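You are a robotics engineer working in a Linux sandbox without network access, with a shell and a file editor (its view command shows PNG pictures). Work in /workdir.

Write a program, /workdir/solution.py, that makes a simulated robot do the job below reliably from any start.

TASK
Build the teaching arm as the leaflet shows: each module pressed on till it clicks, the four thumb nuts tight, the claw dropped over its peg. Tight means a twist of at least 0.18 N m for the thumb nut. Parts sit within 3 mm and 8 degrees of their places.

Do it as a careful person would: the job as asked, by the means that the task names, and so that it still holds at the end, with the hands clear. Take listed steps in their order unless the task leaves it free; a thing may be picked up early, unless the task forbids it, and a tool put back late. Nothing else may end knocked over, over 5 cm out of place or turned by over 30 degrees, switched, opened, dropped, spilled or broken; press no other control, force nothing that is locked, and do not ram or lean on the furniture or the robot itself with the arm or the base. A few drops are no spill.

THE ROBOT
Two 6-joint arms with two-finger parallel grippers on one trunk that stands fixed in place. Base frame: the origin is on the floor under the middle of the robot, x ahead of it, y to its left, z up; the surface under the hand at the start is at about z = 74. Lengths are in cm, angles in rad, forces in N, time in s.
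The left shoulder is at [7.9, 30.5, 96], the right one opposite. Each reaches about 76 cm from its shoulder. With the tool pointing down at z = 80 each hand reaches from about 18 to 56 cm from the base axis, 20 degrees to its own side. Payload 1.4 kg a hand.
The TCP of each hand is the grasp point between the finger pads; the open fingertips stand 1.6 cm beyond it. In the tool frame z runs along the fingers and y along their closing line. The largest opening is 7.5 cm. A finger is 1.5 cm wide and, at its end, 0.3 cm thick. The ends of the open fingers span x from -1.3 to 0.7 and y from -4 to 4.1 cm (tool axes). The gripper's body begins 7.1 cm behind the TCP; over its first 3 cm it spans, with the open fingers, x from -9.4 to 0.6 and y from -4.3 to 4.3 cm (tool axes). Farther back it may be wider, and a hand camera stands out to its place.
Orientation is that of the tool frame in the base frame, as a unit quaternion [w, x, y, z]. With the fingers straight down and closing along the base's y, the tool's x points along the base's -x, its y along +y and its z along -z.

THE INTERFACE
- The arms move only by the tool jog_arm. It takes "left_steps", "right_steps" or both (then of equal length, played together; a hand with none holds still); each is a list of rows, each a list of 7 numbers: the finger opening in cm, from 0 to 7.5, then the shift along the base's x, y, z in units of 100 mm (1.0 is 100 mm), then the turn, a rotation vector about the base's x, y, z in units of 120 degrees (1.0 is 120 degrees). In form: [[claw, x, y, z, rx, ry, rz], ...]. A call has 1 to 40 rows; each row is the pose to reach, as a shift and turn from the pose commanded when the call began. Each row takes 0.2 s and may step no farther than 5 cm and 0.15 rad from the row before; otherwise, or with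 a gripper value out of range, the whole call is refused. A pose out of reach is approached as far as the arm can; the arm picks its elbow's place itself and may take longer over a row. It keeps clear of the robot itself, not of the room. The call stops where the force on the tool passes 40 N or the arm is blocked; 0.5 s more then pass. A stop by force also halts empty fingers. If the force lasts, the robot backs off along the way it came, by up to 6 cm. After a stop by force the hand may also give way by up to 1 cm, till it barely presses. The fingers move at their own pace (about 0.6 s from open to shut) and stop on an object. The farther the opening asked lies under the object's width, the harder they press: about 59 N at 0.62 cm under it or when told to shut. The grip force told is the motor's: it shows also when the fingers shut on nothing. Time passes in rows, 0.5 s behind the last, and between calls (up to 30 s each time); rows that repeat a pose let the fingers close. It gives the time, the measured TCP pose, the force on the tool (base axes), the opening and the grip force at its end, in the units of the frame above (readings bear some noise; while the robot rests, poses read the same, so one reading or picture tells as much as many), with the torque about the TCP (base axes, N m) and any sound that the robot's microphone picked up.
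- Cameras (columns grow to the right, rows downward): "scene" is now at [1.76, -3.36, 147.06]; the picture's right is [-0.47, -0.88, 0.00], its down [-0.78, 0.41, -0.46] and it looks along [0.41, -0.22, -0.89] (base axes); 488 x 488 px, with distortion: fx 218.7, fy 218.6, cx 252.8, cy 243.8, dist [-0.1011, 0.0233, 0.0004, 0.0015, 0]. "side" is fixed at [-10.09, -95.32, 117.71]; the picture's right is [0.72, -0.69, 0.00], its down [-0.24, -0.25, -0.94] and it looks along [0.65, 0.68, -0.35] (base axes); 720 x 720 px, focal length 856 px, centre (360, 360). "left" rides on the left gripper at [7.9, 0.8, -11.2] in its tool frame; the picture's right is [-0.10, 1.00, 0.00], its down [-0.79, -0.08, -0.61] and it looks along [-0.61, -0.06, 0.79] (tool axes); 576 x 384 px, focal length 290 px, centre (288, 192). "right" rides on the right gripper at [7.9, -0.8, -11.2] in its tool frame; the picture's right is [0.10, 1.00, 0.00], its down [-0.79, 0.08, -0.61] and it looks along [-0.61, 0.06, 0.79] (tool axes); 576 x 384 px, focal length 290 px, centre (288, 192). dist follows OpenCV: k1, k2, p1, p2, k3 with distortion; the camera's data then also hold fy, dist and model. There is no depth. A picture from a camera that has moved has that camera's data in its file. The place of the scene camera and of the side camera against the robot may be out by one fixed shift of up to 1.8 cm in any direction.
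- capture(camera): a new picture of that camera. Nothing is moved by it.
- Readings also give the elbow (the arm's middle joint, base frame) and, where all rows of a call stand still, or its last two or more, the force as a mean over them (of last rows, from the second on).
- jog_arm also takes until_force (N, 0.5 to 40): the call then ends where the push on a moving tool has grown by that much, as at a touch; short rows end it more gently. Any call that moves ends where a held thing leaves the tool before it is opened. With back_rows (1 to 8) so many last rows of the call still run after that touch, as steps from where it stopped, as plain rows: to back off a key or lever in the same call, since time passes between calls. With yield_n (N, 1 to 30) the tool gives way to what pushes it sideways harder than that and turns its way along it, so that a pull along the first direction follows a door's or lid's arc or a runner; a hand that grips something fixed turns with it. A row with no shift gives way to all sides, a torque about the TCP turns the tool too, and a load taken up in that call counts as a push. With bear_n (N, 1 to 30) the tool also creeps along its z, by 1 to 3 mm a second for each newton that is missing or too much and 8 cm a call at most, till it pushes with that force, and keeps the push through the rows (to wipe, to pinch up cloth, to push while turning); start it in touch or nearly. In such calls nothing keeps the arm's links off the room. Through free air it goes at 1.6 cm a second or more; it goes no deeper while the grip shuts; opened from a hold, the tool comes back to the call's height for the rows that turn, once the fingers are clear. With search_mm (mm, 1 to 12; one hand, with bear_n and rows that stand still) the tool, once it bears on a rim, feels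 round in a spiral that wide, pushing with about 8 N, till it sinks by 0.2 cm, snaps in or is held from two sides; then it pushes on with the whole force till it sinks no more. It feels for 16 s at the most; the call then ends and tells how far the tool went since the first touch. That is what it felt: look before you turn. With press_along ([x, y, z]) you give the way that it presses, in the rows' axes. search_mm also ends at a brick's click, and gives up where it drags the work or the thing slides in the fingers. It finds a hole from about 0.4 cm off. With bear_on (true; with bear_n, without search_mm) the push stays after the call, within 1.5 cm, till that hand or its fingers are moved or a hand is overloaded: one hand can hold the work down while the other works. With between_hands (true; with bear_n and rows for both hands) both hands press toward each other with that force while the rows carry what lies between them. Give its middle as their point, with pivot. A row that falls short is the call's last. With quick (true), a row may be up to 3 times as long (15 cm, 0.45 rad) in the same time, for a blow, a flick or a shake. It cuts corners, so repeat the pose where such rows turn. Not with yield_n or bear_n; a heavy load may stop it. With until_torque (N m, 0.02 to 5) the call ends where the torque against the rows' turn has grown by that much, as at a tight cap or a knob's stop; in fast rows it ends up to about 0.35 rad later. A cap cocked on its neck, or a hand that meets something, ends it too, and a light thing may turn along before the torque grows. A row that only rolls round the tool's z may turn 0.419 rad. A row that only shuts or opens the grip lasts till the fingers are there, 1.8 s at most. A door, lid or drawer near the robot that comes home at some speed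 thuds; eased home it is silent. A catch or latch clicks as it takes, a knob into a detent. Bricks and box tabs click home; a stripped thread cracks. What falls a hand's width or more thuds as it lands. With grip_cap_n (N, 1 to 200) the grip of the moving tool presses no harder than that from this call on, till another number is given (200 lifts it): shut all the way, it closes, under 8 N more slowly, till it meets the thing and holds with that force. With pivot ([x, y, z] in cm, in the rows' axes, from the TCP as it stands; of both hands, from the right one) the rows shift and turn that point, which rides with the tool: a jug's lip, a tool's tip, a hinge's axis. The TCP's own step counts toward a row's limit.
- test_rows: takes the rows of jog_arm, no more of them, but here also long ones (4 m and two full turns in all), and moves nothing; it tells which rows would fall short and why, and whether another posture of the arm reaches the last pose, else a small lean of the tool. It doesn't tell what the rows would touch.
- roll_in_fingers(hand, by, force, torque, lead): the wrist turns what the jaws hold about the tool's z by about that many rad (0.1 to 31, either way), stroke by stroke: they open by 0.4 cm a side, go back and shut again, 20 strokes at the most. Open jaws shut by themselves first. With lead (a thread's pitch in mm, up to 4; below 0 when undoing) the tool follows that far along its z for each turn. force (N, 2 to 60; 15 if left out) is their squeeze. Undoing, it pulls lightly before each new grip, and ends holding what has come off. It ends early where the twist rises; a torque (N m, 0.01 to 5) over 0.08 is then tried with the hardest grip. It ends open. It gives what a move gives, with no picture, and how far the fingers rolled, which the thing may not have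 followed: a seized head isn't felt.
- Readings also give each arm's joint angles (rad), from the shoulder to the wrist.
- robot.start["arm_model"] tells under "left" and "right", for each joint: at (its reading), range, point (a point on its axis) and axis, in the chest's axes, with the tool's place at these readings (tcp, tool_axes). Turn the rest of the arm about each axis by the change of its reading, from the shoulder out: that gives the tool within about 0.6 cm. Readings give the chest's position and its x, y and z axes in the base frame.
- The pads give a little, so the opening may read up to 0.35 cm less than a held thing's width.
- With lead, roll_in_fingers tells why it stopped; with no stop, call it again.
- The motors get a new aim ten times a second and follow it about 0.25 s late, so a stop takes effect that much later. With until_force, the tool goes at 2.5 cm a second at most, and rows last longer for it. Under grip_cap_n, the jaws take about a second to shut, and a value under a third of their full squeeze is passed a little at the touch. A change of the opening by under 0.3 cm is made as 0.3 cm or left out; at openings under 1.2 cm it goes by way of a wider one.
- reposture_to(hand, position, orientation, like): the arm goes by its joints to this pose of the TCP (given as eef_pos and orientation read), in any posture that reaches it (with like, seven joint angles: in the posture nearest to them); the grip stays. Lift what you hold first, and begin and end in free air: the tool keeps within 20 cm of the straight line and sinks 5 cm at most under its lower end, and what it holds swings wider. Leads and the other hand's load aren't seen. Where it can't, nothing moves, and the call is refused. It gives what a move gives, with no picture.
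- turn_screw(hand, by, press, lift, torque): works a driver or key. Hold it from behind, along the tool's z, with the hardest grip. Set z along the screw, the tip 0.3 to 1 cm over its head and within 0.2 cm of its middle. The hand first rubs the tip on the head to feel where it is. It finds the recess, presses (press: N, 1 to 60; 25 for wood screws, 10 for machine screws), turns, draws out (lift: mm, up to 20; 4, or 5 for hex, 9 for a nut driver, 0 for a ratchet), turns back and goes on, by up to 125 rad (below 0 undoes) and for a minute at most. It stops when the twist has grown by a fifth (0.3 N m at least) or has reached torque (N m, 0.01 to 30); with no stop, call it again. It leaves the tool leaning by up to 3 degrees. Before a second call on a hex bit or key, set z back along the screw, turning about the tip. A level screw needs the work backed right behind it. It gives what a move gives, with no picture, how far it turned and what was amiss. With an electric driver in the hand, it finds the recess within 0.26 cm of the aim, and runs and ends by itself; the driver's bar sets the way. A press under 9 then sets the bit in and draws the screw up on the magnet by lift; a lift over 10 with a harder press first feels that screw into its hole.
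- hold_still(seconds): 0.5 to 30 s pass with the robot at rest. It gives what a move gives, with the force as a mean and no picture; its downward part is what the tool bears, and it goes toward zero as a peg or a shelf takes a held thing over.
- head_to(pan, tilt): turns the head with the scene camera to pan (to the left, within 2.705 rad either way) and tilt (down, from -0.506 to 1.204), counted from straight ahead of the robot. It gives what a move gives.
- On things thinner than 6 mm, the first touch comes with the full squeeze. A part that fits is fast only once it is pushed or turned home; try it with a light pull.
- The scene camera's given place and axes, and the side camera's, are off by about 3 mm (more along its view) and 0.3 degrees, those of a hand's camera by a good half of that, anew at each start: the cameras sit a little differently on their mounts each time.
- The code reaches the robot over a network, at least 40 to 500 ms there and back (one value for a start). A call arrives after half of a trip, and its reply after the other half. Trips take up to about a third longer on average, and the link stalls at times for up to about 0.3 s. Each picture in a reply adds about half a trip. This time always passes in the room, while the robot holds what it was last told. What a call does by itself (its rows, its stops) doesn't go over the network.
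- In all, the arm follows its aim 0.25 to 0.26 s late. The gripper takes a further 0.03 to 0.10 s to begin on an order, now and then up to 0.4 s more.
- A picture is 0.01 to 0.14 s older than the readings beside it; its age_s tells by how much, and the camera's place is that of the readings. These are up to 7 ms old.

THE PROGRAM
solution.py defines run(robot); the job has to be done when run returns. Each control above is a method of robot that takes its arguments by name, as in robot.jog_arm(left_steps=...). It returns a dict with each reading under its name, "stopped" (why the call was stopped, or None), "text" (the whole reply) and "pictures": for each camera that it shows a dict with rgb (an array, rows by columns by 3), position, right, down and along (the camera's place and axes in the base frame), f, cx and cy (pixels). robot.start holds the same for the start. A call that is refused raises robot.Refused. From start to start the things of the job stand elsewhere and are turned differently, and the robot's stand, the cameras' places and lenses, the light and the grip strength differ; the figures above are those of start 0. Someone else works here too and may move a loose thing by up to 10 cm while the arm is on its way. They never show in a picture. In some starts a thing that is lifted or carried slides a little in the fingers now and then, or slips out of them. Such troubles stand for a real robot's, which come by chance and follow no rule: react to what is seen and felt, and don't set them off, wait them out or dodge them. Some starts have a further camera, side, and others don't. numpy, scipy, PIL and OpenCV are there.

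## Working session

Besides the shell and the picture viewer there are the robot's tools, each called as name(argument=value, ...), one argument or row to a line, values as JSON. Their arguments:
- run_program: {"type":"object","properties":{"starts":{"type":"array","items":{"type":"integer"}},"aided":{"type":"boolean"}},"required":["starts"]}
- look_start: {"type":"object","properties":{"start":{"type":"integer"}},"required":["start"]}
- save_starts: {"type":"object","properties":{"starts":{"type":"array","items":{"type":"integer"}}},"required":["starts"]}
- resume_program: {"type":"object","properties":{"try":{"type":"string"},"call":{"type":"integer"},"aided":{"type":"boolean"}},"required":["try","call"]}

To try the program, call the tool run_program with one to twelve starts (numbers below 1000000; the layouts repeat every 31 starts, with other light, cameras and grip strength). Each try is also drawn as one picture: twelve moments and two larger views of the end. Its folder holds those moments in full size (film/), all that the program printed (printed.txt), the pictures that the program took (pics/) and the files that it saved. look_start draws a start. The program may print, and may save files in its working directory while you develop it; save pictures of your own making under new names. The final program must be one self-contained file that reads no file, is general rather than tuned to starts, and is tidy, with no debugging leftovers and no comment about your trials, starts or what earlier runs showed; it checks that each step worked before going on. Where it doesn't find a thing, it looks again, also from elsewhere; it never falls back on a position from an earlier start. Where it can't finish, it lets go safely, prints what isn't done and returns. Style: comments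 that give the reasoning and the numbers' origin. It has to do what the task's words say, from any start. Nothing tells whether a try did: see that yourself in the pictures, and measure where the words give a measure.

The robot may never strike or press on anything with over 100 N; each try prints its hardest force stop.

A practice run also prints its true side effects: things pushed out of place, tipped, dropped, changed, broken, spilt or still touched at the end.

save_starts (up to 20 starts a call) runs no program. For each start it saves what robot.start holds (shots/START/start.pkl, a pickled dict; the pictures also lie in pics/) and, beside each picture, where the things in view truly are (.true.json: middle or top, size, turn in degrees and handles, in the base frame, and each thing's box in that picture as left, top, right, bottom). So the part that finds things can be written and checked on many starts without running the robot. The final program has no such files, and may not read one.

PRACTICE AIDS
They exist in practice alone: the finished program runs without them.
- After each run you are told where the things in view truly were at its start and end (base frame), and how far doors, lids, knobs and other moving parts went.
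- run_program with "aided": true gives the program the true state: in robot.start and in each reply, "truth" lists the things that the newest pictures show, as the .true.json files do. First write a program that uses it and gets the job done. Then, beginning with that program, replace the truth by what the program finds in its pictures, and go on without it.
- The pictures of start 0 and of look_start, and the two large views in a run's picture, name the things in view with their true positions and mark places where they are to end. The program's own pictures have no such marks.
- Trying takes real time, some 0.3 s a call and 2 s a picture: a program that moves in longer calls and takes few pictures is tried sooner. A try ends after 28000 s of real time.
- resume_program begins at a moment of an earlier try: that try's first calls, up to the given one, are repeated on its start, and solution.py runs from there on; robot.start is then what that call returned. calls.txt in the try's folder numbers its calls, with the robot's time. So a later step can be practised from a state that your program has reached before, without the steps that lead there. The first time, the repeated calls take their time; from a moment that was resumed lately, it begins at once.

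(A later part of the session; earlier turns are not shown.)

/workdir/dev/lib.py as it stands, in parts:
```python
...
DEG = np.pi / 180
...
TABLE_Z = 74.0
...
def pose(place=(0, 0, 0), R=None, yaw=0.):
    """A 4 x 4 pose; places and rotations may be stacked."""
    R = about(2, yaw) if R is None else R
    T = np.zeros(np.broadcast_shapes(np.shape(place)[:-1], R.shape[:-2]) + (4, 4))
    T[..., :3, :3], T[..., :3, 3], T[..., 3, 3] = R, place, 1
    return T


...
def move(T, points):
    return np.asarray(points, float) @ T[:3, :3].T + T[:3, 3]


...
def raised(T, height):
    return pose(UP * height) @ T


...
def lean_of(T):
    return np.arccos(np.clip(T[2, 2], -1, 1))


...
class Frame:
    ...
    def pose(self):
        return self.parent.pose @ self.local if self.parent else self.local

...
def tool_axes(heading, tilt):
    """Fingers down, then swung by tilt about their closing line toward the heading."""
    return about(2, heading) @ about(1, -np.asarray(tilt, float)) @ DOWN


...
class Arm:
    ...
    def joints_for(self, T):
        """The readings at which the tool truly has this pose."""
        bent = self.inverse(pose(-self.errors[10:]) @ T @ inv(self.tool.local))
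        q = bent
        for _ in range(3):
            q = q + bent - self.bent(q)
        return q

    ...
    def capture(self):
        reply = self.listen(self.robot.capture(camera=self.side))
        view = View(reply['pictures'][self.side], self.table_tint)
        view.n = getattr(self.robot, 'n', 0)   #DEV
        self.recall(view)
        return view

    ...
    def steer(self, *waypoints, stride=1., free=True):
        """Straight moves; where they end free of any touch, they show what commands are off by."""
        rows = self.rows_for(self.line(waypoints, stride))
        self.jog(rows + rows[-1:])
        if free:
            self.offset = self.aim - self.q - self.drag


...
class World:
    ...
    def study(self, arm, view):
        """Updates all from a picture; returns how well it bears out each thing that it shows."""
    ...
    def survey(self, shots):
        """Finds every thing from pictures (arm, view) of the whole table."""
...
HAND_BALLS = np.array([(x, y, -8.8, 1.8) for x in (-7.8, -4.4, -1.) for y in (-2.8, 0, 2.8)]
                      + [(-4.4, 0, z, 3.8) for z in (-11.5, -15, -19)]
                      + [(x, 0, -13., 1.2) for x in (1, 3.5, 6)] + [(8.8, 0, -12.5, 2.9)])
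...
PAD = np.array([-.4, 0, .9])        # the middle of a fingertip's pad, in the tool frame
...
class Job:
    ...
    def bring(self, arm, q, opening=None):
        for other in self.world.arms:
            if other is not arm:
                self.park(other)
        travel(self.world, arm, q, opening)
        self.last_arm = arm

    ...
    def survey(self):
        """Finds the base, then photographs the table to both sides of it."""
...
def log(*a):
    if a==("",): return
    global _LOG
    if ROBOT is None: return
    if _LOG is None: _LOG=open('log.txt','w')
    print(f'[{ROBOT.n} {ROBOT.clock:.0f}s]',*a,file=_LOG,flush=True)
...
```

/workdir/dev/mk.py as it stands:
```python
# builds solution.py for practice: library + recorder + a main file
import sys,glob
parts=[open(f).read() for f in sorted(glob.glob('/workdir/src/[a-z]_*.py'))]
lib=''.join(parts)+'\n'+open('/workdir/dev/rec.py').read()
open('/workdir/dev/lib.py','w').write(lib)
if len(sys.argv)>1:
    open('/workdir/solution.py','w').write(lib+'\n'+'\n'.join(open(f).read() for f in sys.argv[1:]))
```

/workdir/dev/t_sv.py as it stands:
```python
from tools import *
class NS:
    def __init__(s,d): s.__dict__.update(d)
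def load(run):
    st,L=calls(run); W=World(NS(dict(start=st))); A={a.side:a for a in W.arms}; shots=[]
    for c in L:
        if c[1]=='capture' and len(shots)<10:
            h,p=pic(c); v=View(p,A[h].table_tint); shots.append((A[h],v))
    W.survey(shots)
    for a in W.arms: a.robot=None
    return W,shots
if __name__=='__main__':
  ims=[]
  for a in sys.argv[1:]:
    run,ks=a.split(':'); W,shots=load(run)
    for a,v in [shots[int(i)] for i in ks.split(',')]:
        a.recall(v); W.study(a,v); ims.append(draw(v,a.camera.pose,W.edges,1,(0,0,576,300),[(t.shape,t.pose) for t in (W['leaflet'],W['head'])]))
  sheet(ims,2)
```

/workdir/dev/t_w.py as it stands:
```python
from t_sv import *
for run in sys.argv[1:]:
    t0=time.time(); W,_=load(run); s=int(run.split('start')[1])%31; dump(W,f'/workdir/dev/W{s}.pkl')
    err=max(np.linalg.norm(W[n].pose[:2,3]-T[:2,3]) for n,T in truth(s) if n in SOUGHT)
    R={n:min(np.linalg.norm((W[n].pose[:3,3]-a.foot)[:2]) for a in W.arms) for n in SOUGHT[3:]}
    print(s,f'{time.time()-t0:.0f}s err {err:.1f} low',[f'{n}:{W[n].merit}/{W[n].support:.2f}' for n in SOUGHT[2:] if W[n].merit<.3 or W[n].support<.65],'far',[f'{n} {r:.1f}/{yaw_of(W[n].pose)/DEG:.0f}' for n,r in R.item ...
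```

run_program(
  starts=[12,13,15,16,18,19,20,22,23,24,25,27],
)

```text
start 12: the program ran to its end; ended at 34 s after 20 calls; force stops 0; side effects: none; picture: runs/018_start12/film.png
truly, at the start (base frame, cm): arm base middle [49.3, -8.1, 77.2], turned -89.0 degrees; battery pack middle [33.8, -22.6, 74.9], turned -101.0 degrees; spacer middle [48.2, 36.9, 76.7], turned -80.0 degrees; spacer middle [49.1, 32.0, 76.7], turned -80.0 degrees; spacer middle [50.0, 27.1, 76.7], turned -80.0 degrees; spacer middle [50.9, 22.2, 76.7], turned -80.0 degrees; deck plate middle [61.2, 16.4, 75.7], turned -107.0 degrees; claw middle [62.2, -42.4, 75.1], turned -87.0 degrees; control board middle [41.6, -26.0, 75.2], turned -114.0 degrees; radio module middle [37.5, -43.8, 75.0], turned -105.0 degrees; base servo middle [47.2, 6.8, 76.6], turned -98.0 degrees; thumb nut middle [42.7, 35.9, 75.4], turned -80.0 degrees; thumb nut middle [43.6, 31.0, 75.4], turned -80.0 degrees; thumb nut middle [44.5, 26.1, 75.4], turned -80.0 degrees; thumb nut middle [45.4, 21.2, 75.4], turned -80.0 degrees; turret disc middle [52.6, -25.6, 75.1], turned -116.0 degrees
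truly, at the end (base frame, cm): arm base middle [49.3, -8.1, 77.2], turned -89.0 degrees; battery pack middle [33.8, -22.6, 74.9], turned -101.0 degrees; spacer middle [48.2, 36.9, 76.7], turned -80.0 degrees; spacer middle [49.1, 32.0, 76.7], turned -80.0 degrees; spacer middle [50.0, 27.1, 76.7], turned -80.0 degrees; spacer middle [50.9, 22.2, 76.7], turned -80.0 degrees; deck plate middle [61.2, 16.4, 75.7], turned -107.0 degrees; claw middle [62.2, -42.4, 75.1], turned -87.0 degrees; control board middle [41.6, -26.0, 75.2], turned -114.0 degrees; radio module middle [37.5, -43.8, 75.0], turned -105.0 degrees; base servo middle [47.2, 6.8, 76.6], turned -98.0 degrees; thumb nut middle [42.7, 35.9, 75.4], turned -80.0 degrees; thumb nut middle [43.6, 31.0, 75.4], turned -80.0 degrees; thumb nut middle [44.5, 26.1, 75.4], turned -80.0 degrees; thumb nut middle [45.4, 21.2, 75.4], turned -80.0 degrees; turret disc middle [52.6, -25.6, 75.1], turned -116.0 degrees

start 13: the program ran to its end; ended at 28 s after 22 calls; force stops 0; side effects: none; picture: runs/018_start13/film.png
truly, at the start (base frame, cm): arm base middle [51.8, 3.5, 77.2], turned -90.0 degrees; battery pack middle [38.0, -11.1, 74.9], turned -79.0 degrees; spacer middle [44.3, 43.8, 76.7], turned -108.0 degrees; spacer middle [42.7, 39.0, 76.7], turned -108.0 degrees; spacer middle [41.2, 34.3, 76.7], turned -108.0 degrees; spacer middle [39.6, 29.5, 76.7], turned -108.0 degrees; deck plate middle [56.5, 23.1, 75.7], turned -105.0 degrees; claw middle [62.3, -27.6, 75.1], turned -93.0 degrees; control board middle [42.8, -20.2, 75.2], turned -87.0 degrees; radio module middle [35.7, -28.7, 75.0], turned -60.0 degrees; base servo middle [39.3, 11.6, 76.6], turned -62.0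 degrees; thumb nut middle [39.0, 45.5, 75.4], turned -108.0 degrees; thumb nut middle [37.4, 40.8, 75.4], turned -108.0 degrees; thumb nut middle [35.8, 36.0, 75.4], turned -108.0 degrees; thumb nut middle [34.3, 31.3, 75.4], turned -108.0 degrees; turret disc middle [51.5, -19.0, 75.1], turned -80.0 degrees
truly, at the end (base frame, cm): arm base middle [51.8, 3.5, 77.2], turned -90.0 degrees; battery pack middle [38.0, -11.1, 74.9], turned -79.0 degrees; spacer middle [44.3, 43.8, 76.7], turned -108.0 degrees; spacer middle [42.7, 39.0, 76.7], turned -108.0 degrees; spacer middle [41.2, 34.3, 76.7], turned -108.0 degrees; spacer middle [39.6, 29.5, 76.7], turned -108.0 degrees; deck plate middle [56.5, 23.1, 75.7], turned -105.0 degrees; claw middle [62.3, -27.6, 75.1], turned -93.0 degrees; control board middle [42.8, -20.2, 75.2], turned -87.0 degrees; radio module middle [35.7, -28.7, 75.0], turned -60.0 degrees; base servo middle [39.3, 11.6, 76.6], turned -62.0 degrees; thumb nut middle [39.0, 45.5, 75.4], turned -108.0 degrees; thumb nut middle [37.4, 40.8, 75.4], turned -108.0 degrees; thumb nut middle [35.8, 36.0, 75.4], turned -108.0 degrees; thumb nut middle [34.3, 31.3, 75.4], turned -108.0 degrees; turret disc middle [51.5, -19.0, 75.1], turned -80.0 degrees

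start 15: the program ran to its end; ended at 27 s after 22 calls; force stops 0; side effects: none; picture: runs/018_start15/film.png
truly, at the start (base frame, cm): arm base middle [51.0, -0.7, 77.2], turned -88.0 degrees; battery pack middle [41.1, -17.7, 74.9], turned -84.0 degrees; spacer middle [35.3, 39.8, 76.7], turned -67.0 degrees; spacer middle [37.2, 35.2, 76.7], turned -67.0 degrees; spacer middle [39.2, 30.6, 76.7], turned -67.0 degrees; spacer middle [41.1, 26.0, 76.7], turned -67.0 degrees; deck plate middle [58.7, 20.7, 75.7], turned -120.0 degrees; claw middle [73.0, -20.2, 75.1], turned -77.0 degrees; control board middle [33.7, -30.4, 75.2], turned -110.0 degrees; radio module middle [42.9, -40.4, 75.0], turned -94.0 degrees; base servo middle [32.8, 9.6, 76.6], turned -101.0 degrees; thumb nut middle [30.1, 37.6, 75.4], turned -67.0 degrees; thumb nut middle [32.1, 33.0, 75.4], turned -67.0 degrees; thumb nut middle [34.0, 28.4, 75.4], turned -67.0 degrees; thumb nut middle [36.0, 23.8, 75.4], turned -67.0 degrees; turret disc middle [54.6, -21.7, 75.1], turned -109.0 degrees
truly, at the end (base frame, cm): arm base middle [51.0, -0.7, 77.2], turned -88.0 degrees; battery pack middle [41.1, -17.7, 74.9], turned -84.0 degrees; spacer middle [35.3, 39.8, 76.7], turned -67.0 degrees; spacer middle [37.2, 35.2, 76.7], turned -67.0 degrees; spacer middle [39.2, 30.6, 76.7], turned -67.0 degrees; spacer middle [41.1, 26.0, 76.7], turned -67.0 degrees; deck plate middle [58.7, 20.7, 75.7], turned -120.0 degrees; claw middle [73.0, -20.2, 75.1], turned -77.0 degrees; control board middle [33.7, -30.4, 75.2], turned -110.0 degrees; radio module middle [42.9, -40.4, 75.0], turned -94.0 degrees; base servo middle [32.8, 9.6, 76.6], turned -101.0 degrees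; thumb nut middle [30.1, 37.6, 75.4], turned -67.0 degrees; thumb nut middle [32.1, 33.0, 75.4], turned -67.0 degrees; thumb nut middle [34.0, 28.4, 75.4], turned -67.0 degrees; thumb nut middle [36.0, 23.8, 75.4], turned -67.0 degrees; turret disc middle [54.6, -21.7, 75.1], turned -109.0 degrees

start 16: the program ran to its end; ended at 25 s after 21 calls; force stops 0; side effects: none; picture: runs/018_start16/film.png
truly, at the start (base frame, cm): arm base middle [58.8, -0.5, 77.2], turned -90.0 degrees; battery pack middle [44.0, -9.1, 74.9], turned -94.0 degrees; spacer middle [53.9, 36.6, 76.7], turned -113.0 degrees; spacer middle [52.0, 32.0, 76.7], turned -113.0 degrees; spacer middle [50.0, 27.4, 76.7], turned -113.0 degrees; spacer middle [48.1, 22.8, 76.7], turned -113.0 degrees; deck plate middle [64.0, 22.2, 75.7], turned -87.0 degrees; claw middle [68.1, -32.1, 75.1], turned -105.0 degrees; control board middle [37.6, -22.0, 75.2], turned -135.0 degrees; radio module middle [52.7, -40.8, 75.0], turned -65.0 degrees; base servo middle [41.3, 13.9, 76.6], turned -82.0 degrees; thumb nut middle [48.8, 38.8, 75.4], turned -113.0 degrees; thumb nut middle [46.8, 34.2, 75.4], turned -113.0 degrees; thumb nut middle [44.9, 29.6, 75.4], turned -113.0 degrees; thumb nut middle [42.9, 25.0, 75.4], turned -113.0 degrees; turret disc middle [54.7, -18.9, 75.1], turned -70.0 degrees
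truly, at the end (base frame, cm): arm base middle [58.8, -0.5, 77.2], turned -90.0 degrees; battery pack middle [44.0, -9.1, 74.9], turned -94.0 degrees; spacer middle [53.9, 36.6, 76.7], turned -113.0 degrees; spacer middle [52.0, 32.0, 76.7], turned -113.0 degrees; spacer middle [50.0, 27.4, 76.7], turned -113.0 degrees; spacer middle [48.1, 22.8, 76.7], turned -113.0 degrees; deck plate middle [64.0, 22.2, 75.7], turned -87.0 degrees; claw middle [68.1, -32.1, 75.1], turned -105.0 degrees; control board middle [37.6, -22.0, 75.2], turned -135.0 degrees; radio module middle [52.7, -40.8, 75.0], turned -65.0 degrees; base servo middle [41.3, 13.9, 76.6], turned -82.0 degrees; thumb nut middle [48.8, 38.8, 75.4], turned -113.0 degrees; thumb nut middle [46.8, 34.2, 75.4], turned -113.0 degrees; thumb nut middle [44.9, 29.6, 75.4], turned -113.0 degrees; thumb nut middle [42.9, 25.0, 75.4], turned -113.0 degrees; turret disc middle [54.7, -18.9, 75.1], turned -70.0 degrees

start 18: the program ran to its end; ended at 35 s after 21 calls; force stops 0; side effects: none; picture: runs/018_start18/film.png
truly, at the start (base frame, cm): arm base middle [49.6, -0.5, 77.2], turned -85.0 degrees; battery pack middle [36.0, -8.3, 74.9], turned -106.0 degrees; spacer middle [36.4, 41.0, 76.7], turned -64.0 degrees; spacer middle [38.6, 36.5, 76.7], turned -64.0 degrees; spacer middle [40.8, 32.0, 76.7], turned -64.0 degrees; spacer middle [43.1, 27.5, 76.7], turned -64.0 degrees; deck plate middle [55.7, 21.9, 75.7], turned -85.0 degrees; claw middle [56.3, -27.9, 75.1], turned -109.0 degrees; control board middle [47.5, -27.0, 75.2], turned -77.0 degrees; radio module middle [33.7, -24.8, 75.0], turned -76.0 degrees; base servo middle [36.8, 9.9, 76.6], turned -98.0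 degrees; thumb nut middle [31.4, 38.5, 75.4], turned -64.0 degrees; thumb nut middle [33.6, 34.0, 75.4], turned -64.0 degrees; thumb nut middle [35.8, 29.5, 75.4], turned -64.0 degrees; thumb nut middle [38.0, 25.0, 75.4], turned -64.0 degrees; turret disc middle [57.7, -17.0, 75.1], turned -90.0 degrees
truly, at the end (base frame, cm): arm base middle [49.6, -0.5, 77.2], turned -85.0 degrees; battery pack middle [36.0, -8.3, 74.9], turned -106.0 degrees; spacer middle [36.4, 41.0, 76.7], turned -64.0 degrees; spacer middle [38.6, 36.5, 76.7], turned -64.0 degrees; spacer middle [40.8, 32.0, 76.7], turned -64.0 degrees; spacer middle [43.1, 27.5, 76.7], turned -64.0 degrees; deck plate middle [55.7, 21.9, 75.7], turned -85.0 degrees; claw middle [56.3, -27.9, 75.1], turned -109.0 degrees; control board middle [47.5, -27.0, 75.2], turned -77.0 degrees; radio module middle [33.7, -24.8, 75.0], turned -76.0 degrees; base servo middle [36.8, 9.9, 76.6], turned -98.0 degrees; thumb nut middle [31.4, 38.5, 75.4], turned -64.0 degrees; thumb nut middle [33.6, 34.0, 75.4], turned -64.0 degrees; thumb nut middle [35.8, 29.5, 75.4], turned -64.0 degrees; thumb nut middle [38.0, 25.0, 75.4], turned -64.0 degrees; turret disc middle [57.7, -17.0, 75.1], turned -90.0 degrees

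start 19: the program ran to its end; ended at 31 s after 21 calls; force stops 0; side effects: none; picture: runs/018_start19/film.png
truly, at the start (base frame, cm): arm base middle [50.2, 0.5, 77.2], turned -93.0 degrees; battery pack middle [37.6, -10.2, 74.9], turned -64.0 degrees; spacer middle [44.8, 38.4, 76.7], turned -81.0 degrees; spacer middle [45.6, 33.4, 76.7], turned -81.0 degrees; spacer middle [46.4, 28.5, 76.7], turned -81.0 degrees; spacer middle [47.2, 23.6, 76.7], turned -81.0 degrees; deck plate middle [60.8, 23.0, 75.7], turned -90.0 degrees; claw middle [64.3, -33.9, 75.1], turned -111.0 degrees; control board middle [37.6, -19.7, 75.2], turned -100.0 degrees; radio module middle [45.9, -29.3, 75.0], turned -89.0 degrees; base servo middle [35.0, 12.9, 76.6], turned -50.0 degrees; thumb nut middle [39.3, 37.5, 75.4], turned -81.0 degrees; thumb nut middle [40.1, 32.5, 75.4], turned -81.0 degrees; thumb nut middle [40.9, 27.6, 75.4], turned -81.0 degrees; thumb nut middle [41.7, 22.7, 75.4], turned -81.0 degrees; turret disc middle [51.9, -18.2, 75.1], turned -65.0 degrees
truly, at the end (base frame, cm): arm base middle [50.2, 0.5, 77.2], turned -93.0 degrees; battery pack middle [37.6, -10.2, 74.9], turned -64.0 degrees; spacer middle [44.8, 38.4, 76.7], turned -81.0 degrees; spacer middle [45.6, 33.4, 76.7], turned -81.0 degrees; spacer middle [46.4, 28.5, 76.7], turned -81.0 degrees; spacer middle [47.2, 23.6, 76.7], turned -81.0 degrees; deck plate middle [60.8, 23.0, 75.7], turned -90.0 degrees; claw middle [64.3, -33.9, 75.1], turned -111.0 degrees; control board middle [37.6, -19.7, 75.2], turned -100.0 degrees; radio module middle [45.9, -29.3, 75.0], turned -89.0 degrees; base servo middle [35.0, 12.9, 76.6], turned -50.0 degrees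; thumb nut middle [39.3, 37.5, 75.4], turned -81.0 degrees; thumb nut middle [40.1, 32.5, 75.4], turned -81.0 degrees; thumb nut middle [40.9, 27.6, 75.4], turned -81.0 degrees; thumb nut middle [41.7, 22.7, 75.4], turned -81.0 degrees; turret disc middle [51.9, -18.2, 75.1], turned -65.0 degrees

start 20: the program ran to its end; ended at 23 s after 20 calls; force stops 0; side effects: none; picture: runs/018_start20/film.png
truly, at the start (base frame, cm): arm base middle [51.9, -4.7, 77.2], turned -82.0 degrees; battery pack middle [41.8, -27.1, 74.9], turned -90.0 degrees; spacer middle [48.1, 37.2, 76.7], turned -76.0 degrees; spacer middle [49.3, 32.4, 76.7], turned -76.0 degrees; spacer middle [50.5, 27.5, 76.7], turned -76.0 degrees; spacer middle [51.6, 22.6, 76.7], turned -76.0 degrees; deck plate middle [62.8, 16.1, 75.7], turned -90.0 degrees; claw middle [64.7, -39.3, 75.1], turned -88.0 degrees; control board middle [43.8, -37.1, 75.2], turned -124.0 degrees; radio module middle [55.5, -36.6, 75.0], turned -66.0 degrees; base servo middle [51.9, 12.0, 76.6], turned -95.0 degrees; thumb nut middle [42.7, 35.9, 75.4], turned -76.0 degrees; thumb nut middle [43.8, 31.0, 75.4], turned -76.0 degrees; thumb nut middle [45.0, 26.2, 75.4], turned -76.0 degrees; thumb nut middle [46.2, 21.3, 75.4], turned -76.0 degrees; turret disc middle [50.8, -22.4, 75.1], turned -99.0 degrees
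truly, at the end (base frame, cm): arm base middle [51.9, -4.7, 77.2], turned -82.0 degrees; battery pack middle [41.8, -27.1, 74.9], turned -90.0 degrees; spacer middle [48.1, 37.2, 76.7], turned -76.0 degrees; spacer middle [49.3, 32.4, 76.7], turned -76.0 degrees; spacer middle [50.5, 27.5, 76.7], turned -76.0 degrees; spacer middle [51.6, 22.6, 76.7], turned -76.0 degrees; deck plate middle [62.8, 16.1, 75.7], turned -90.0 degrees; claw middle [64.7, -39.3, 75.1], turned -88.0 degrees; control board middle [43.8, -37.1, 75.2], turned -124.0 degrees; radio module middle [55.5, -36.6, 75.0], turned -66.0 degrees; base servo middle [51.9, 12.0, 76.6], turned -95.0 degrees; thumb nut middle [42.7, 35.9, 75.4], turned -76.0 degrees; thumb nut middle [43.8, 31.0, 75.4], turned -76.0 degrees; thumb nut middle [45.0, 26.2, 75.4], turned -76.0 degrees; thumb nut middle [46.2, 21.3, 75.4], turned -76.0 degrees; turret disc middle [50.8, -22.4, 75.1], turned -99.0 degrees

start 22: the program ran to its end; ended at 35 s after 22 calls; force stops 0; side effects: none; picture: runs/018_start22/film.png
truly, at the start (base frame, cm): arm base middle [48.6, 3.4, 77.2], turned -86.0 degrees; battery pack middle [40.1, -15.7, 74.9], turned -95.0 degrees; spacer middle [50.1, 46.4, 76.7], turned -108.0 degrees; spacer middle [48.6, 41.6, 76.7], turned -108.0 degrees; spacer middle [47.1, 36.8, 76.7], turned -108.0 degrees; spacer middle [45.6, 32.1, 76.7], turned -108.0 degrees; deck plate middle [60.0, 26.1, 75.7], turned -90.0 degrees; claw middle [62.3, -30.6, 75.1], turned -61.0 degrees; control board middle [47.0, -23.0, 75.2], turned -84.0 degrees; radio module middle [33.3, -22.4, 75.0], turned -95.0 degrees; base servo middle [34.1, 18.3, 76.6], turned -84.0 degrees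; thumb nut middle [44.8, 48.0, 75.4], turned -108.0 degrees; thumb nut middle [43.3, 43.3, 75.4], turned -108.0 degrees; thumb nut middle [41.8, 38.5, 75.4], turned -108.0 degrees; thumb nut middle [40.3, 33.7, 75.4], turned -108.0 degrees; turret disc middle [47.3, -14.7, 75.1], turned -95.0 degrees
truly, at the end (base frame, cm): arm base middle [48.6, 3.4, 77.2], turned -86.0 degrees; battery pack middle [40.1, -15.7, 74.9], turned -95.0 degrees; spacer middle [50.1, 46.4, 76.7], turned -108.0 degrees; spacer middle [48.6, 41.6, 76.7], turned -108.0 degrees; spacer middle [47.1, 36.8, 76.7], turned -108.0 degrees; spacer middle [45.6, 32.1, 76.7], turned -108.0 degrees; deck plate middle [60.0, 26.1, 75.7], turned -90.0 degrees; claw middle [62.3, -30.6, 75.1], turned -61.0 degrees; control board middle [47.0, -23.0, 75.2], turned -84.0 degrees; radio module middle [33.3, -22.4, 75.0], turned -95.0 degrees; base servo middle [34.1, 18.3, 76.6], turned -84.0 degrees; thumb nut middle [44.8, 48.0, 75.4], turned -108.0 degrees; thumb nut middle [43.3, 43.3, 75.4], turned -108.0 degrees; thumb nut middle [41.8, 38.5, 75.4], turned -108.0 degrees; thumb nut middle [40.3, 33.7, 75.4], turned -108.0 degrees; turret disc middle [47.3, -14.7, 75.1], turned -95.0 degrees

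start 23: the program ran to its end; ended at 33 s after 21 calls; force stops 0; side effects: none; picture: runs/018_start23/film.png
truly, at the start (base frame, cm): arm base middle [58.3, -4.3, 77.2], turned -92.0 degrees; battery pack middle [43.6, -19.8, 74.9], turned -81.0 degrees; spacer middle [55.6, 35.7, 76.7], turned -94.0 degrees; spacer middle [55.3, 30.7, 76.7], turned -94.0 degrees; spacer middle [54.9, 25.7, 76.7], turned -94.0 degrees; spacer middle [54.5, 20.7, 76.7], turned -94.0 degrees; deck plate middle [71.8, 17.6, 75.7], turned -85.0 degrees; claw middle [65.7, -40.1, 75.1], turned -109.0 degrees; control board middle [41.9, -29.7, 75.2], turned -58.0 degrees; radio module middle [49.8, -44.0, 75.0], turned -79.0 degrees; base servo middle [47.3, 4.5, 76.6], turned -110.0 degrees; thumb nut middle [50.0, 36.1, 75.4], turned -94.0 degrees; thumb nut middle [49.7, 31.1, 75.4], turned -94.0 degrees; thumb nut middle [49.3, 26.1, 75.4], turned -94.0 degrees; thumb nut middle [49.0, 21.1, 75.4], turned -94.0 degrees; turret disc middle [59.5, -25.7, 75.1], turned -68.0 degrees
truly, at the end (base frame, cm): arm base middle [58.3, -4.3, 77.2], turned -92.0 degrees; battery pack middle [43.6, -19.8, 74.9], turned -81.0 degrees; spacer middle [55.6, 35.7, 76.7], turned -94.0 degrees; spacer middle [55.3, 30.7, 76.7], turned -94.0 degrees; spacer middle [54.9, 25.7, 76.7], turned -94.0 degrees; spacer middle [54.5, 20.7, 76.7], turned -94.0 degrees; deck plate middle [71.8, 17.6, 75.7], turned -85.0 degrees; claw middle [65.7, -40.1, 75.1], turned -109.0 degrees; control board middle [41.9, -29.7, 75.2], turned -58.0 degrees; radio module middle [49.8, -44.0, 75.0], turned -79.0 degrees; base servo middle [47.3, 4.5, 76.6], turned -110.0 degrees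; thumb nut middle [50.0, 36.1, 75.4], turned -94.0 degrees; thumb nut middle [49.7, 31.1, 75.4], turned -94.0 degrees; thumb nut middle [49.3, 26.1, 75.4], turned -94.0 degrees; thumb nut middle [49.0, 21.1, 75.4], turned -94.0 degrees; turret disc middle [59.5, -25.7, 75.1], turned -68.0 degrees

start 24: the program ran to its end; ended at 28 s after 20 calls; force stops 0; side effects: none; picture: runs/018_start24/film.png
truly, at the start (base frame, cm): arm base middle [48.5, -3.2, 77.2], turned -90.0 degrees; battery pack middle [36.9, -19.1, 74.9], turned -55.0 degrees; spacer middle [52.2, 39.9, 76.7], turned -94.0 degrees; spacer middle [51.8, 34.9, 76.7], turned -94.0 degrees; spacer middle [51.5, 30.0, 76.7], turned -94.0 degrees; spacer middle [51.2, 25.0, 76.7], turned -94.0 degrees; deck plate middle [61.2, 22.9, 75.7], turned -88.0 degrees; claw middle [63.1, -32.0, 75.1], turned -83.0 degrees; control board middle [44.6, -21.3, 75.2], turned -91.0 degrees; radio module middle [47.0, -33.3, 75.0], turned -85.0 degrees; base servo middle [35.3, 12.1, 76.6], turned -67.0 degrees; thumb nut middle [46.6, 40.3, 75.4], turned -94.0 degrees; thumb nut middle [46.2, 35.3, 75.4], turned -94.0 degrees; thumb nut middle [45.9, 30.3, 75.4], turned -94.0 degrees; thumb nut middle [45.6, 25.3, 75.4], turned -94.0 degrees; turret disc middle [54.6, -19.9, 75.1], turned -116.0 degrees
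truly, at the end (base frame, cm): arm base middle [48.5, -3.2, 77.2], turned -90.0 degrees; battery pack middle [36.9, -19.1, 74.9], turned -55.0 degrees; spacer middle [52.2, 39.9, 76.7], turned -94.0 degrees; spacer middle [51.8, 34.9, 76.7], turned -94.0 degrees; spacer middle [51.5, 30.0, 76.7], turned -94.0 degrees; spacer middle [51.2, 25.0, 76.7], turned -94.0 degrees; deck plate middle [61.2, 22.9, 75.7], turned -88.0 degrees; claw middle [63.1, -32.0, 75.1], turned -83.0 degrees; control board middle [44.6, -21.3, 75.2], turned -91.0 degrees; radio module middle [47.0, -33.3, 75.0], turned -85.0 degrees; base servo middle [35.3, 12.1, 76.6], turned -67.0 degrees; thumb nut middle [46.6, 40.3, 75.4], turned -94.0 degrees; thumb nut middle [46.2, 35.3, 75.4], turned -94.0 degrees; thumb nut middle [45.9, 30.3, 75.4], turned -94.0 degrees; thumb nut middle [45.6, 25.3, 75.4], turned -94.0 degrees; turret disc middle [54.6, -19.9, 75.1], turned -116.0 degrees

start 25: the program ran to its end; ended at 25 s after 20 calls; force stops 0; side effects: none; picture: runs/018_start25/film.png
truly, at the start (base frame, cm): arm base middle [53.1, -5.6, 77.2], turned -93.0 degrees; battery pack middle [38.4, -15.5, 74.9], turned -98.0 degrees; spacer middle [46.1, 35.3, 76.7], turned -81.0 degrees; spacer middle [46.9, 30.4, 76.7], turned -81.0 degrees; spacer middle [47.7, 25.5, 76.7], turned -81.0 degrees; spacer middle [48.5, 20.5, 76.7], turned -81.0 degrees; deck plate middle [60.2, 16.2, 75.7], turned -86.0 degrees; claw middle [71.7, -35.7, 75.1], turned -79.0 degrees; control board middle [35.1, -33.7, 75.2], turned -61.0 degrees; radio module middle [42.6, -37.9, 75.0], turned -125.0 degrees; base servo middle [42.7, 10.6, 76.6], turned -112.0 degrees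; thumb nut middle [40.6, 34.4, 75.4], turned -81.0 degrees; thumb nut middle [41.4, 29.5, 75.4], turned -81.0 degrees; thumb nut middle [42.2, 24.6, 75.4], turned -81.0 degrees; thumb nut middle [43.0, 19.6, 75.4], turned -81.0 degrees; turret disc middle [49.0, -22.0, 75.1], turned -78.0 degrees
truly, at the end (base frame, cm): arm base middle [53.1, -5.6, 77.2], turned -93.0 degrees; battery pack middle [38.4, -15.5, 74.9], turned -98.0 degrees; spacer middle [46.1, 35.3, 76.7], turned -81.0 degrees; spacer middle [46.9, 30.4, 76.7], turned -81.0 degrees; spacer middle [47.7, 25.5, 76.7], turned -81.0 degrees; spacer middle [48.5, 20.5, 76.7], turned -81.0 degrees; deck plate middle [60.2, 16.2, 75.7], turned -86.0 degrees; claw middle [71.7, -35.7, 75.1], turned -79.0 degrees; control board middle [35.1, -33.7, 75.2], turned -61.0 degrees; radio module middle [42.6, -37.9, 75.0], turned -125.0 degrees; base servo middle [42.7, 10.6, 76.6], turned -112.0 degrees; thumb nut middle [40.6, 34.4, 75.4], turned -81.0 degrees; thumb nut middle [41.4, 29.5, 75.4], turned -81.0 degrees; thumb nut middle [42.2, 24.6, 75.4], turned -81.0 degrees; thumb nut middle [43.0, 19.6, 75.4], turned -81.0 degrees; turret disc middle [49.0, -22.0, 75.1], turned -78.0 degrees

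start 27: the program ran to its end; ended at 26 s after 22 calls; force stops 0; side effects: none; picture: runs/018_start27/film.png
truly, at the start (base frame, cm): arm base middle [50.9, 4.4, 77.2], turned -88.0 degrees; battery pack middle [43.9, -14.9, 74.9], turned -79.0 degrees; spacer middle [49.0, 43.7, 76.7], turned -94.0 degrees; spacer middle [48.7, 38.7, 76.7], turned -94.0 degrees; spacer middle [48.3, 33.7, 76.7], turned -94.0 degrees; spacer middle [48.0, 28.8, 76.7], turned -94.0 degrees; deck plate middle [58.0, 28.0, 75.7], turned -89.0 degrees; claw middle [65.8, -29.8, 75.1], turned -95.0 degrees; control board middle [33.2, -17.0, 75.2], turned -95.0 degrees; radio module middle [35.3, -25.3, 75.0], turned -109.0 degrees; base servo middle [36.7, 11.5, 76.6], turned -84.0 degrees; thumb nut middle [43.4, 44.1, 75.4], turned -94.0 degrees; thumb nut middle [43.1, 39.1, 75.4], turned -94.0 degrees; thumb nut middle [42.8, 34.1, 75.4], turned -94.0 degrees; thumb nut middle [42.4, 29.1, 75.4], turned -94.0 degrees; turret disc middle [56.4, -14.0, 75.1], turned -111.0 degrees
truly, at the end (base frame, cm): arm base middle [50.9, 4.4, 77.2], turned -88.0 degrees; battery pack middle [43.9, -14.9, 74.9], turned -79.0 degrees; spacer middle [49.0, 43.7, 76.7], turned -94.0 degrees; spacer middle [48.7, 38.7, 76.7], turned -94.0 degrees; spacer middle [48.3, 33.7, 76.7], turned -94.0 degrees; spacer middle [48.0, 28.8, 76.7], turned -94.0 degrees; deck plate middle [58.0, 28.0, 75.7], turned -89.0 degrees; claw middle [65.8, -29.8, 75.1], turned -95.0 degrees; control board middle [33.2, -17.0, 75.2], turned -95.0 degrees; radio module middle [35.3, -25.3, 75.0], turned -109.0 degrees; base servo middle [36.7, 11.5, 76.6], turned -84.0 degrees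; thumb nut middle [43.4, 44.1, 75.4], turned -94.0 degrees; thumb nut middle [43.1, 39.1, 75.4], turned -94.0 degrees; thumb nut middle [42.8, 34.1, 75.4], turned -94.0 degrees; thumb nut middle [42.4, 29.1, 75.4], turned -94.0 degrees; turret disc middle [56.4, -14.0, 75.1], turned -111.0 degrees
```

```bash
cd /workdir/dev; (python t_w.py 018_start{12,13,15,16,18,19} 008_start{14,17,21} > /tmp/o1 2>&1 &); python t_w.py 018_start{20,22,23,24,25,27} 008_start{26,29,11}; sleep 8; cat /tmp/o1; grep -l SEEK ../runs/018*/log.txt
```

```text
20 10s err 1.4 low ['board:0.18/0.79', 'upper:0.29/0.72'] far ['elbow 65.8/-92']
22 10s err 2.3 low ['board:0.23/0.79'] far []
23 10s err 1.6 low ['board:0.26/0.78', 'upper:0.28/0.80'] far ['deck 67.6/-87', 'head 68.7/-83']
24 10s err 1.0 low ['board:0.26/0.78', 'radio:0.15/0.80'] far []
25 11s err 0.3 low ['upper:0.28/0.77'] far ['claw 65.2/-79']
27 10s err 1.0 low [] far ['head 65.7/-59']
26 11s err 1.0 low [] far ['claw 67.4/-129']
29 11s err 0.6 low [] far []
11 11s err 0.7 low ['radio:0.26/0.80', 'upper:0.29/0.75', 'elbow:0.26/0.84', 'head:0.38/0.42'] far ['claw 64.0/-96', 'head 64.6/-23']
12 10s err 0.5 low [] far ['head 65.0/-121']
13 11s err 1.1 low ['board:0.29/0.78'] far []
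15 10s err 1.6 low ['head:0.28/0.82'] far ['claw 66.8/-80']
16 10s err 1.4 low [] far ['elbow 69.3/-130']
18 11s err 0.5 low ['board:0.25/0.77'] far []
19 10s err 2.4 low ['upper:0.29/0.79'] far []
14 10s err 0.3 low ['board:0.16/0.81', 'radio:0.27/0.84', 'upper:0.23/0.82'] far ['claw 65.3/-74', 'head 64.9/-67']
17 10s err 1.6 low [] far ['elbow 65.8/-127', 'head 70.6/-124']
21 9s err 0.6 low ['board:0.25/0.83', 'upper:0.29/0.77'] far ['claw 66.6/-69', 'head 64.7/-102']
```

```bash
cd /workdir/dev; cat > m_cam.py <<'E'
@guarded
def run(robot):
    job=Job(robot); job.survey(); W=job.world; arm=W.arms[0]
    for tilt in (58,70):
        R=tool_axes(-25*DEG,tilt*DEG); low=((HAND_BALLS[:,:3]-PAD)@R[2]-HAND_BALLS[:,3]).min()
        T=pose(np.array([58,-55,TABLE_Z-low+2.5])-R@PAD,R)
        job.bring(arm,arm.joints_for(raised(T,4)),3.); W.study(arm,arm.capture())
        arm.steer(T); f0=arm.force[2]
        for h in np.arange(1.5,-3.1,-.4):
            arm.steer(raised(T,h-2.5),stride=.3,free=False)
            P=arm.tool.pose; ball=(move(P,HAND_BALLS[:,:3])[:,2]-HAND_BALLS[:,3]).min()-TABLE_Z
            log(tilt,round(h,1),'ball',round(ball,2),'pad',round(move(P,PAD)[2]-TABLE_Z,2),'tilt',round(180-lean_of(P)/DEG,1),arm.force,arm.torque)
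            if arm.force[2]>f0+9: break
        try: robot.capture(camera='side')
        except robot.Refused: pass
        arm.steer(raised(T,5))
E
python mk.py m_cam.py
```

```text
(no output)
```

run_program(
  starts=[28],
)

```text
start 28: the program ran to its end; ended at 81 s after 51 calls; force stops 0; side effects: none; picture: runs/019_start28/film.png
truly, at the start (base frame, cm): arm base middle [54.0, -5.5, 77.2], turned -74.0 degrees; battery pack middle [41.6, -25.9, 74.9], turned -64.0 degrees; spacer middle [49.4, 35.1, 76.7], turned -80.0 degrees; spacer middle [50.3, 30.2, 76.7], turned -80.0 degrees; spacer middle [51.1, 25.2, 76.7], turned -80.0 degrees; spacer middle [51.9, 20.3, 76.7], turned -80.0 degrees; deck plate middle [63.7, 18.0, 75.7], turned -75.0 degrees; claw middle [59.3, -38.4, 75.1], turned -91.0 degrees; control board middle [43.7, -37.8, 75.2], turned -96.0 degrees; radio module middle [44.1, -45.9, 75.0], turned -86.0 degrees; base servo middle [42.6, 12.3, 76.6], turned -78.0 degrees; thumb nut middle [43.9, 34.1, 75.4], turned -80.0 degrees; thumb nut middle [44.7, 29.2, 75.4], turned -80.0 degrees; thumb nut middle [45.6, 24.3, 75.4], turned -80.0 degrees; thumb nut middle [46.4, 19.4, 75.4], turned -80.0 degrees; turret disc middle [56.1, -22.9, 75.1], turned -90.0 degrees
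truly, at the end (base frame, cm): arm base middle [54.0, -5.5, 77.2], turned -74.0 degrees; battery pack middle [41.6, -25.9, 74.9], turned -64.0 degrees; spacer middle [49.4, 35.1, 76.7], turned -80.0 degrees; spacer middle [50.3, 30.2, 76.7], turned -80.0 degrees; spacer middle [51.1, 25.2, 76.7], turned -80.0 degrees; spacer middle [51.9, 20.3, 76.7], turned -80.0 degrees; deck plate middle [63.7, 18.0, 75.7], turned -75.0 degrees; claw middle [59.3, -38.4, 75.1], turned -91.0 degrees; control board middle [43.7, -37.8, 75.2], turned -96.0 degrees; radio module middle [44.1, -45.9, 75.0], turned -86.0 degrees; base servo middle [42.6, 12.3, 76.6], turned -78.0 degrees; thumb nut middle [43.9, 34.1, 75.4], turned -80.0 degrees; thumb nut middle [44.7, 29.2, 75.4], turned -80.0 degrees; thumb nut middle [45.6, 24.3, 75.4], turned -80.0 degrees; thumb nut middle [46.4, 19.4, 75.4], turned -80.0 degrees; turret disc middle [56.1, -22.9, 75.1], turned -90.0 degrees
```

```bash
cd /workdir/runs/019_start28; grep -v '] look' log.txt | tail -n +4 | cut -c1-200; ls pics | tail -4
```

```text
[25 45s] 58 1.5 ball 1.63 pad 5.19 tilt 57.9 [-2.8  1.7  1.8] [0.05 0.12 0.11]
[26 46s] 58 1.1 ball 1.06 pad 4.72 tilt 58.2 [0.2 0.3 3.7] [0.01 0.08 0.03]
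[27 47s] 58 0.7 ball 0.64 pad 4.18 tilt 57.8 [-1.7  1.6  2.8] [0.06 0.07 0.  ]
[28 48s] 58 0.3 ball 0.2 pad 3.72 tilt 57.7 [-3.8  2.5  2.9] [0.05 0.06 0.  ]
[29 50s] 58 -0.1 ball -0.05 pad 3.64 tilt 58.3 [-0.9  1.5  2.5] [0.05 0.05 0.01]
[30 51s] 58 -0.5 ball -0.5 pad 3.04 tilt 57.8 [-0.5  0.3  2. ] [0.04 0.06 0.02]
[31 52s] 58 -0.9 ball -0.9 pad 2.64 tilt 57.8 [-1.4  1.2  2.4] [0.02 0.08 0.04]
[32 54s] 58 -1.3 ball -1.4 pad 2.13 tilt 57.7 [-3.5  2.3  3. ] [ 0.03  0.03 -0.02]
[33 55s] 58 -1.7 ball -1.54 pad 2.03 tilt 57.9 [-2.9  1.6  3.5] [0.09 0.07 0.06]
[34 56s] 58 -2.1 ball -1.87 pad 1.71 tilt 57.9 [-1.2  0.5 11. ] [ 0.78  1.81 -0.05]
[35 58s] 58 -2.5 ball -1.99 pad 1.53 tilt 57.7 [-4.3  2.1 18.2] [ 1.18  2.77 -0.05]
[41 67s] 70 1.5 ball 1.42 pad 8.48 tilt 70.4 [0.5 0.1 2.4] [0.02 0.06 0.02]
[42 69s] 70 1.1 ball 1.04 pad 8.01 tilt 70.0 [-3.5  1.8  2.5] [0.03 0.06 0.  ]
[43 70s] 70 0.7 ball 0.69 pad 7.68 tilt 70.1 [-4.   2.   2.7] [0.06 0.07 0.02]
[44 71s] 70 0.3 ball 0.29 pad 7.28 tilt 70.1 [-3.8  2.   2.6] [0.03 0.09 0.03]
[45 73s] 70 -0.1 ball -0.14 pad 6.93 tilt 70.4 [-3.4  1.5  2.6] [0.02 0.06 0.02]
[46 74s] 70 -0.5 ball -0.64 pad 6.55 tilt 70.8 [-3.4  1.3  2.2] [0.02 0.05 0.02]
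[47 75s] 70 -0.9 ball -1.1 pad 5.93 tilt 70.2 [-1.2  0.1  2.5] [-0.03  0.04  0.03]
[48 77s] 70 -1.3 ball -1.59 pad 5.24 tilt 69.5 [-3.8  2.4  3.1] [ 0.02  0.09 -0.01]
[49 78s] 70 -1.7 ball -1.72 pad 5.13 tilt 69.6 [-9.   4.  11.7] [0.72 1.69 0.09]
[51 81s] real 95 cpu 11
047_right.json
047_right.png
061_side.json
061_side.png
```

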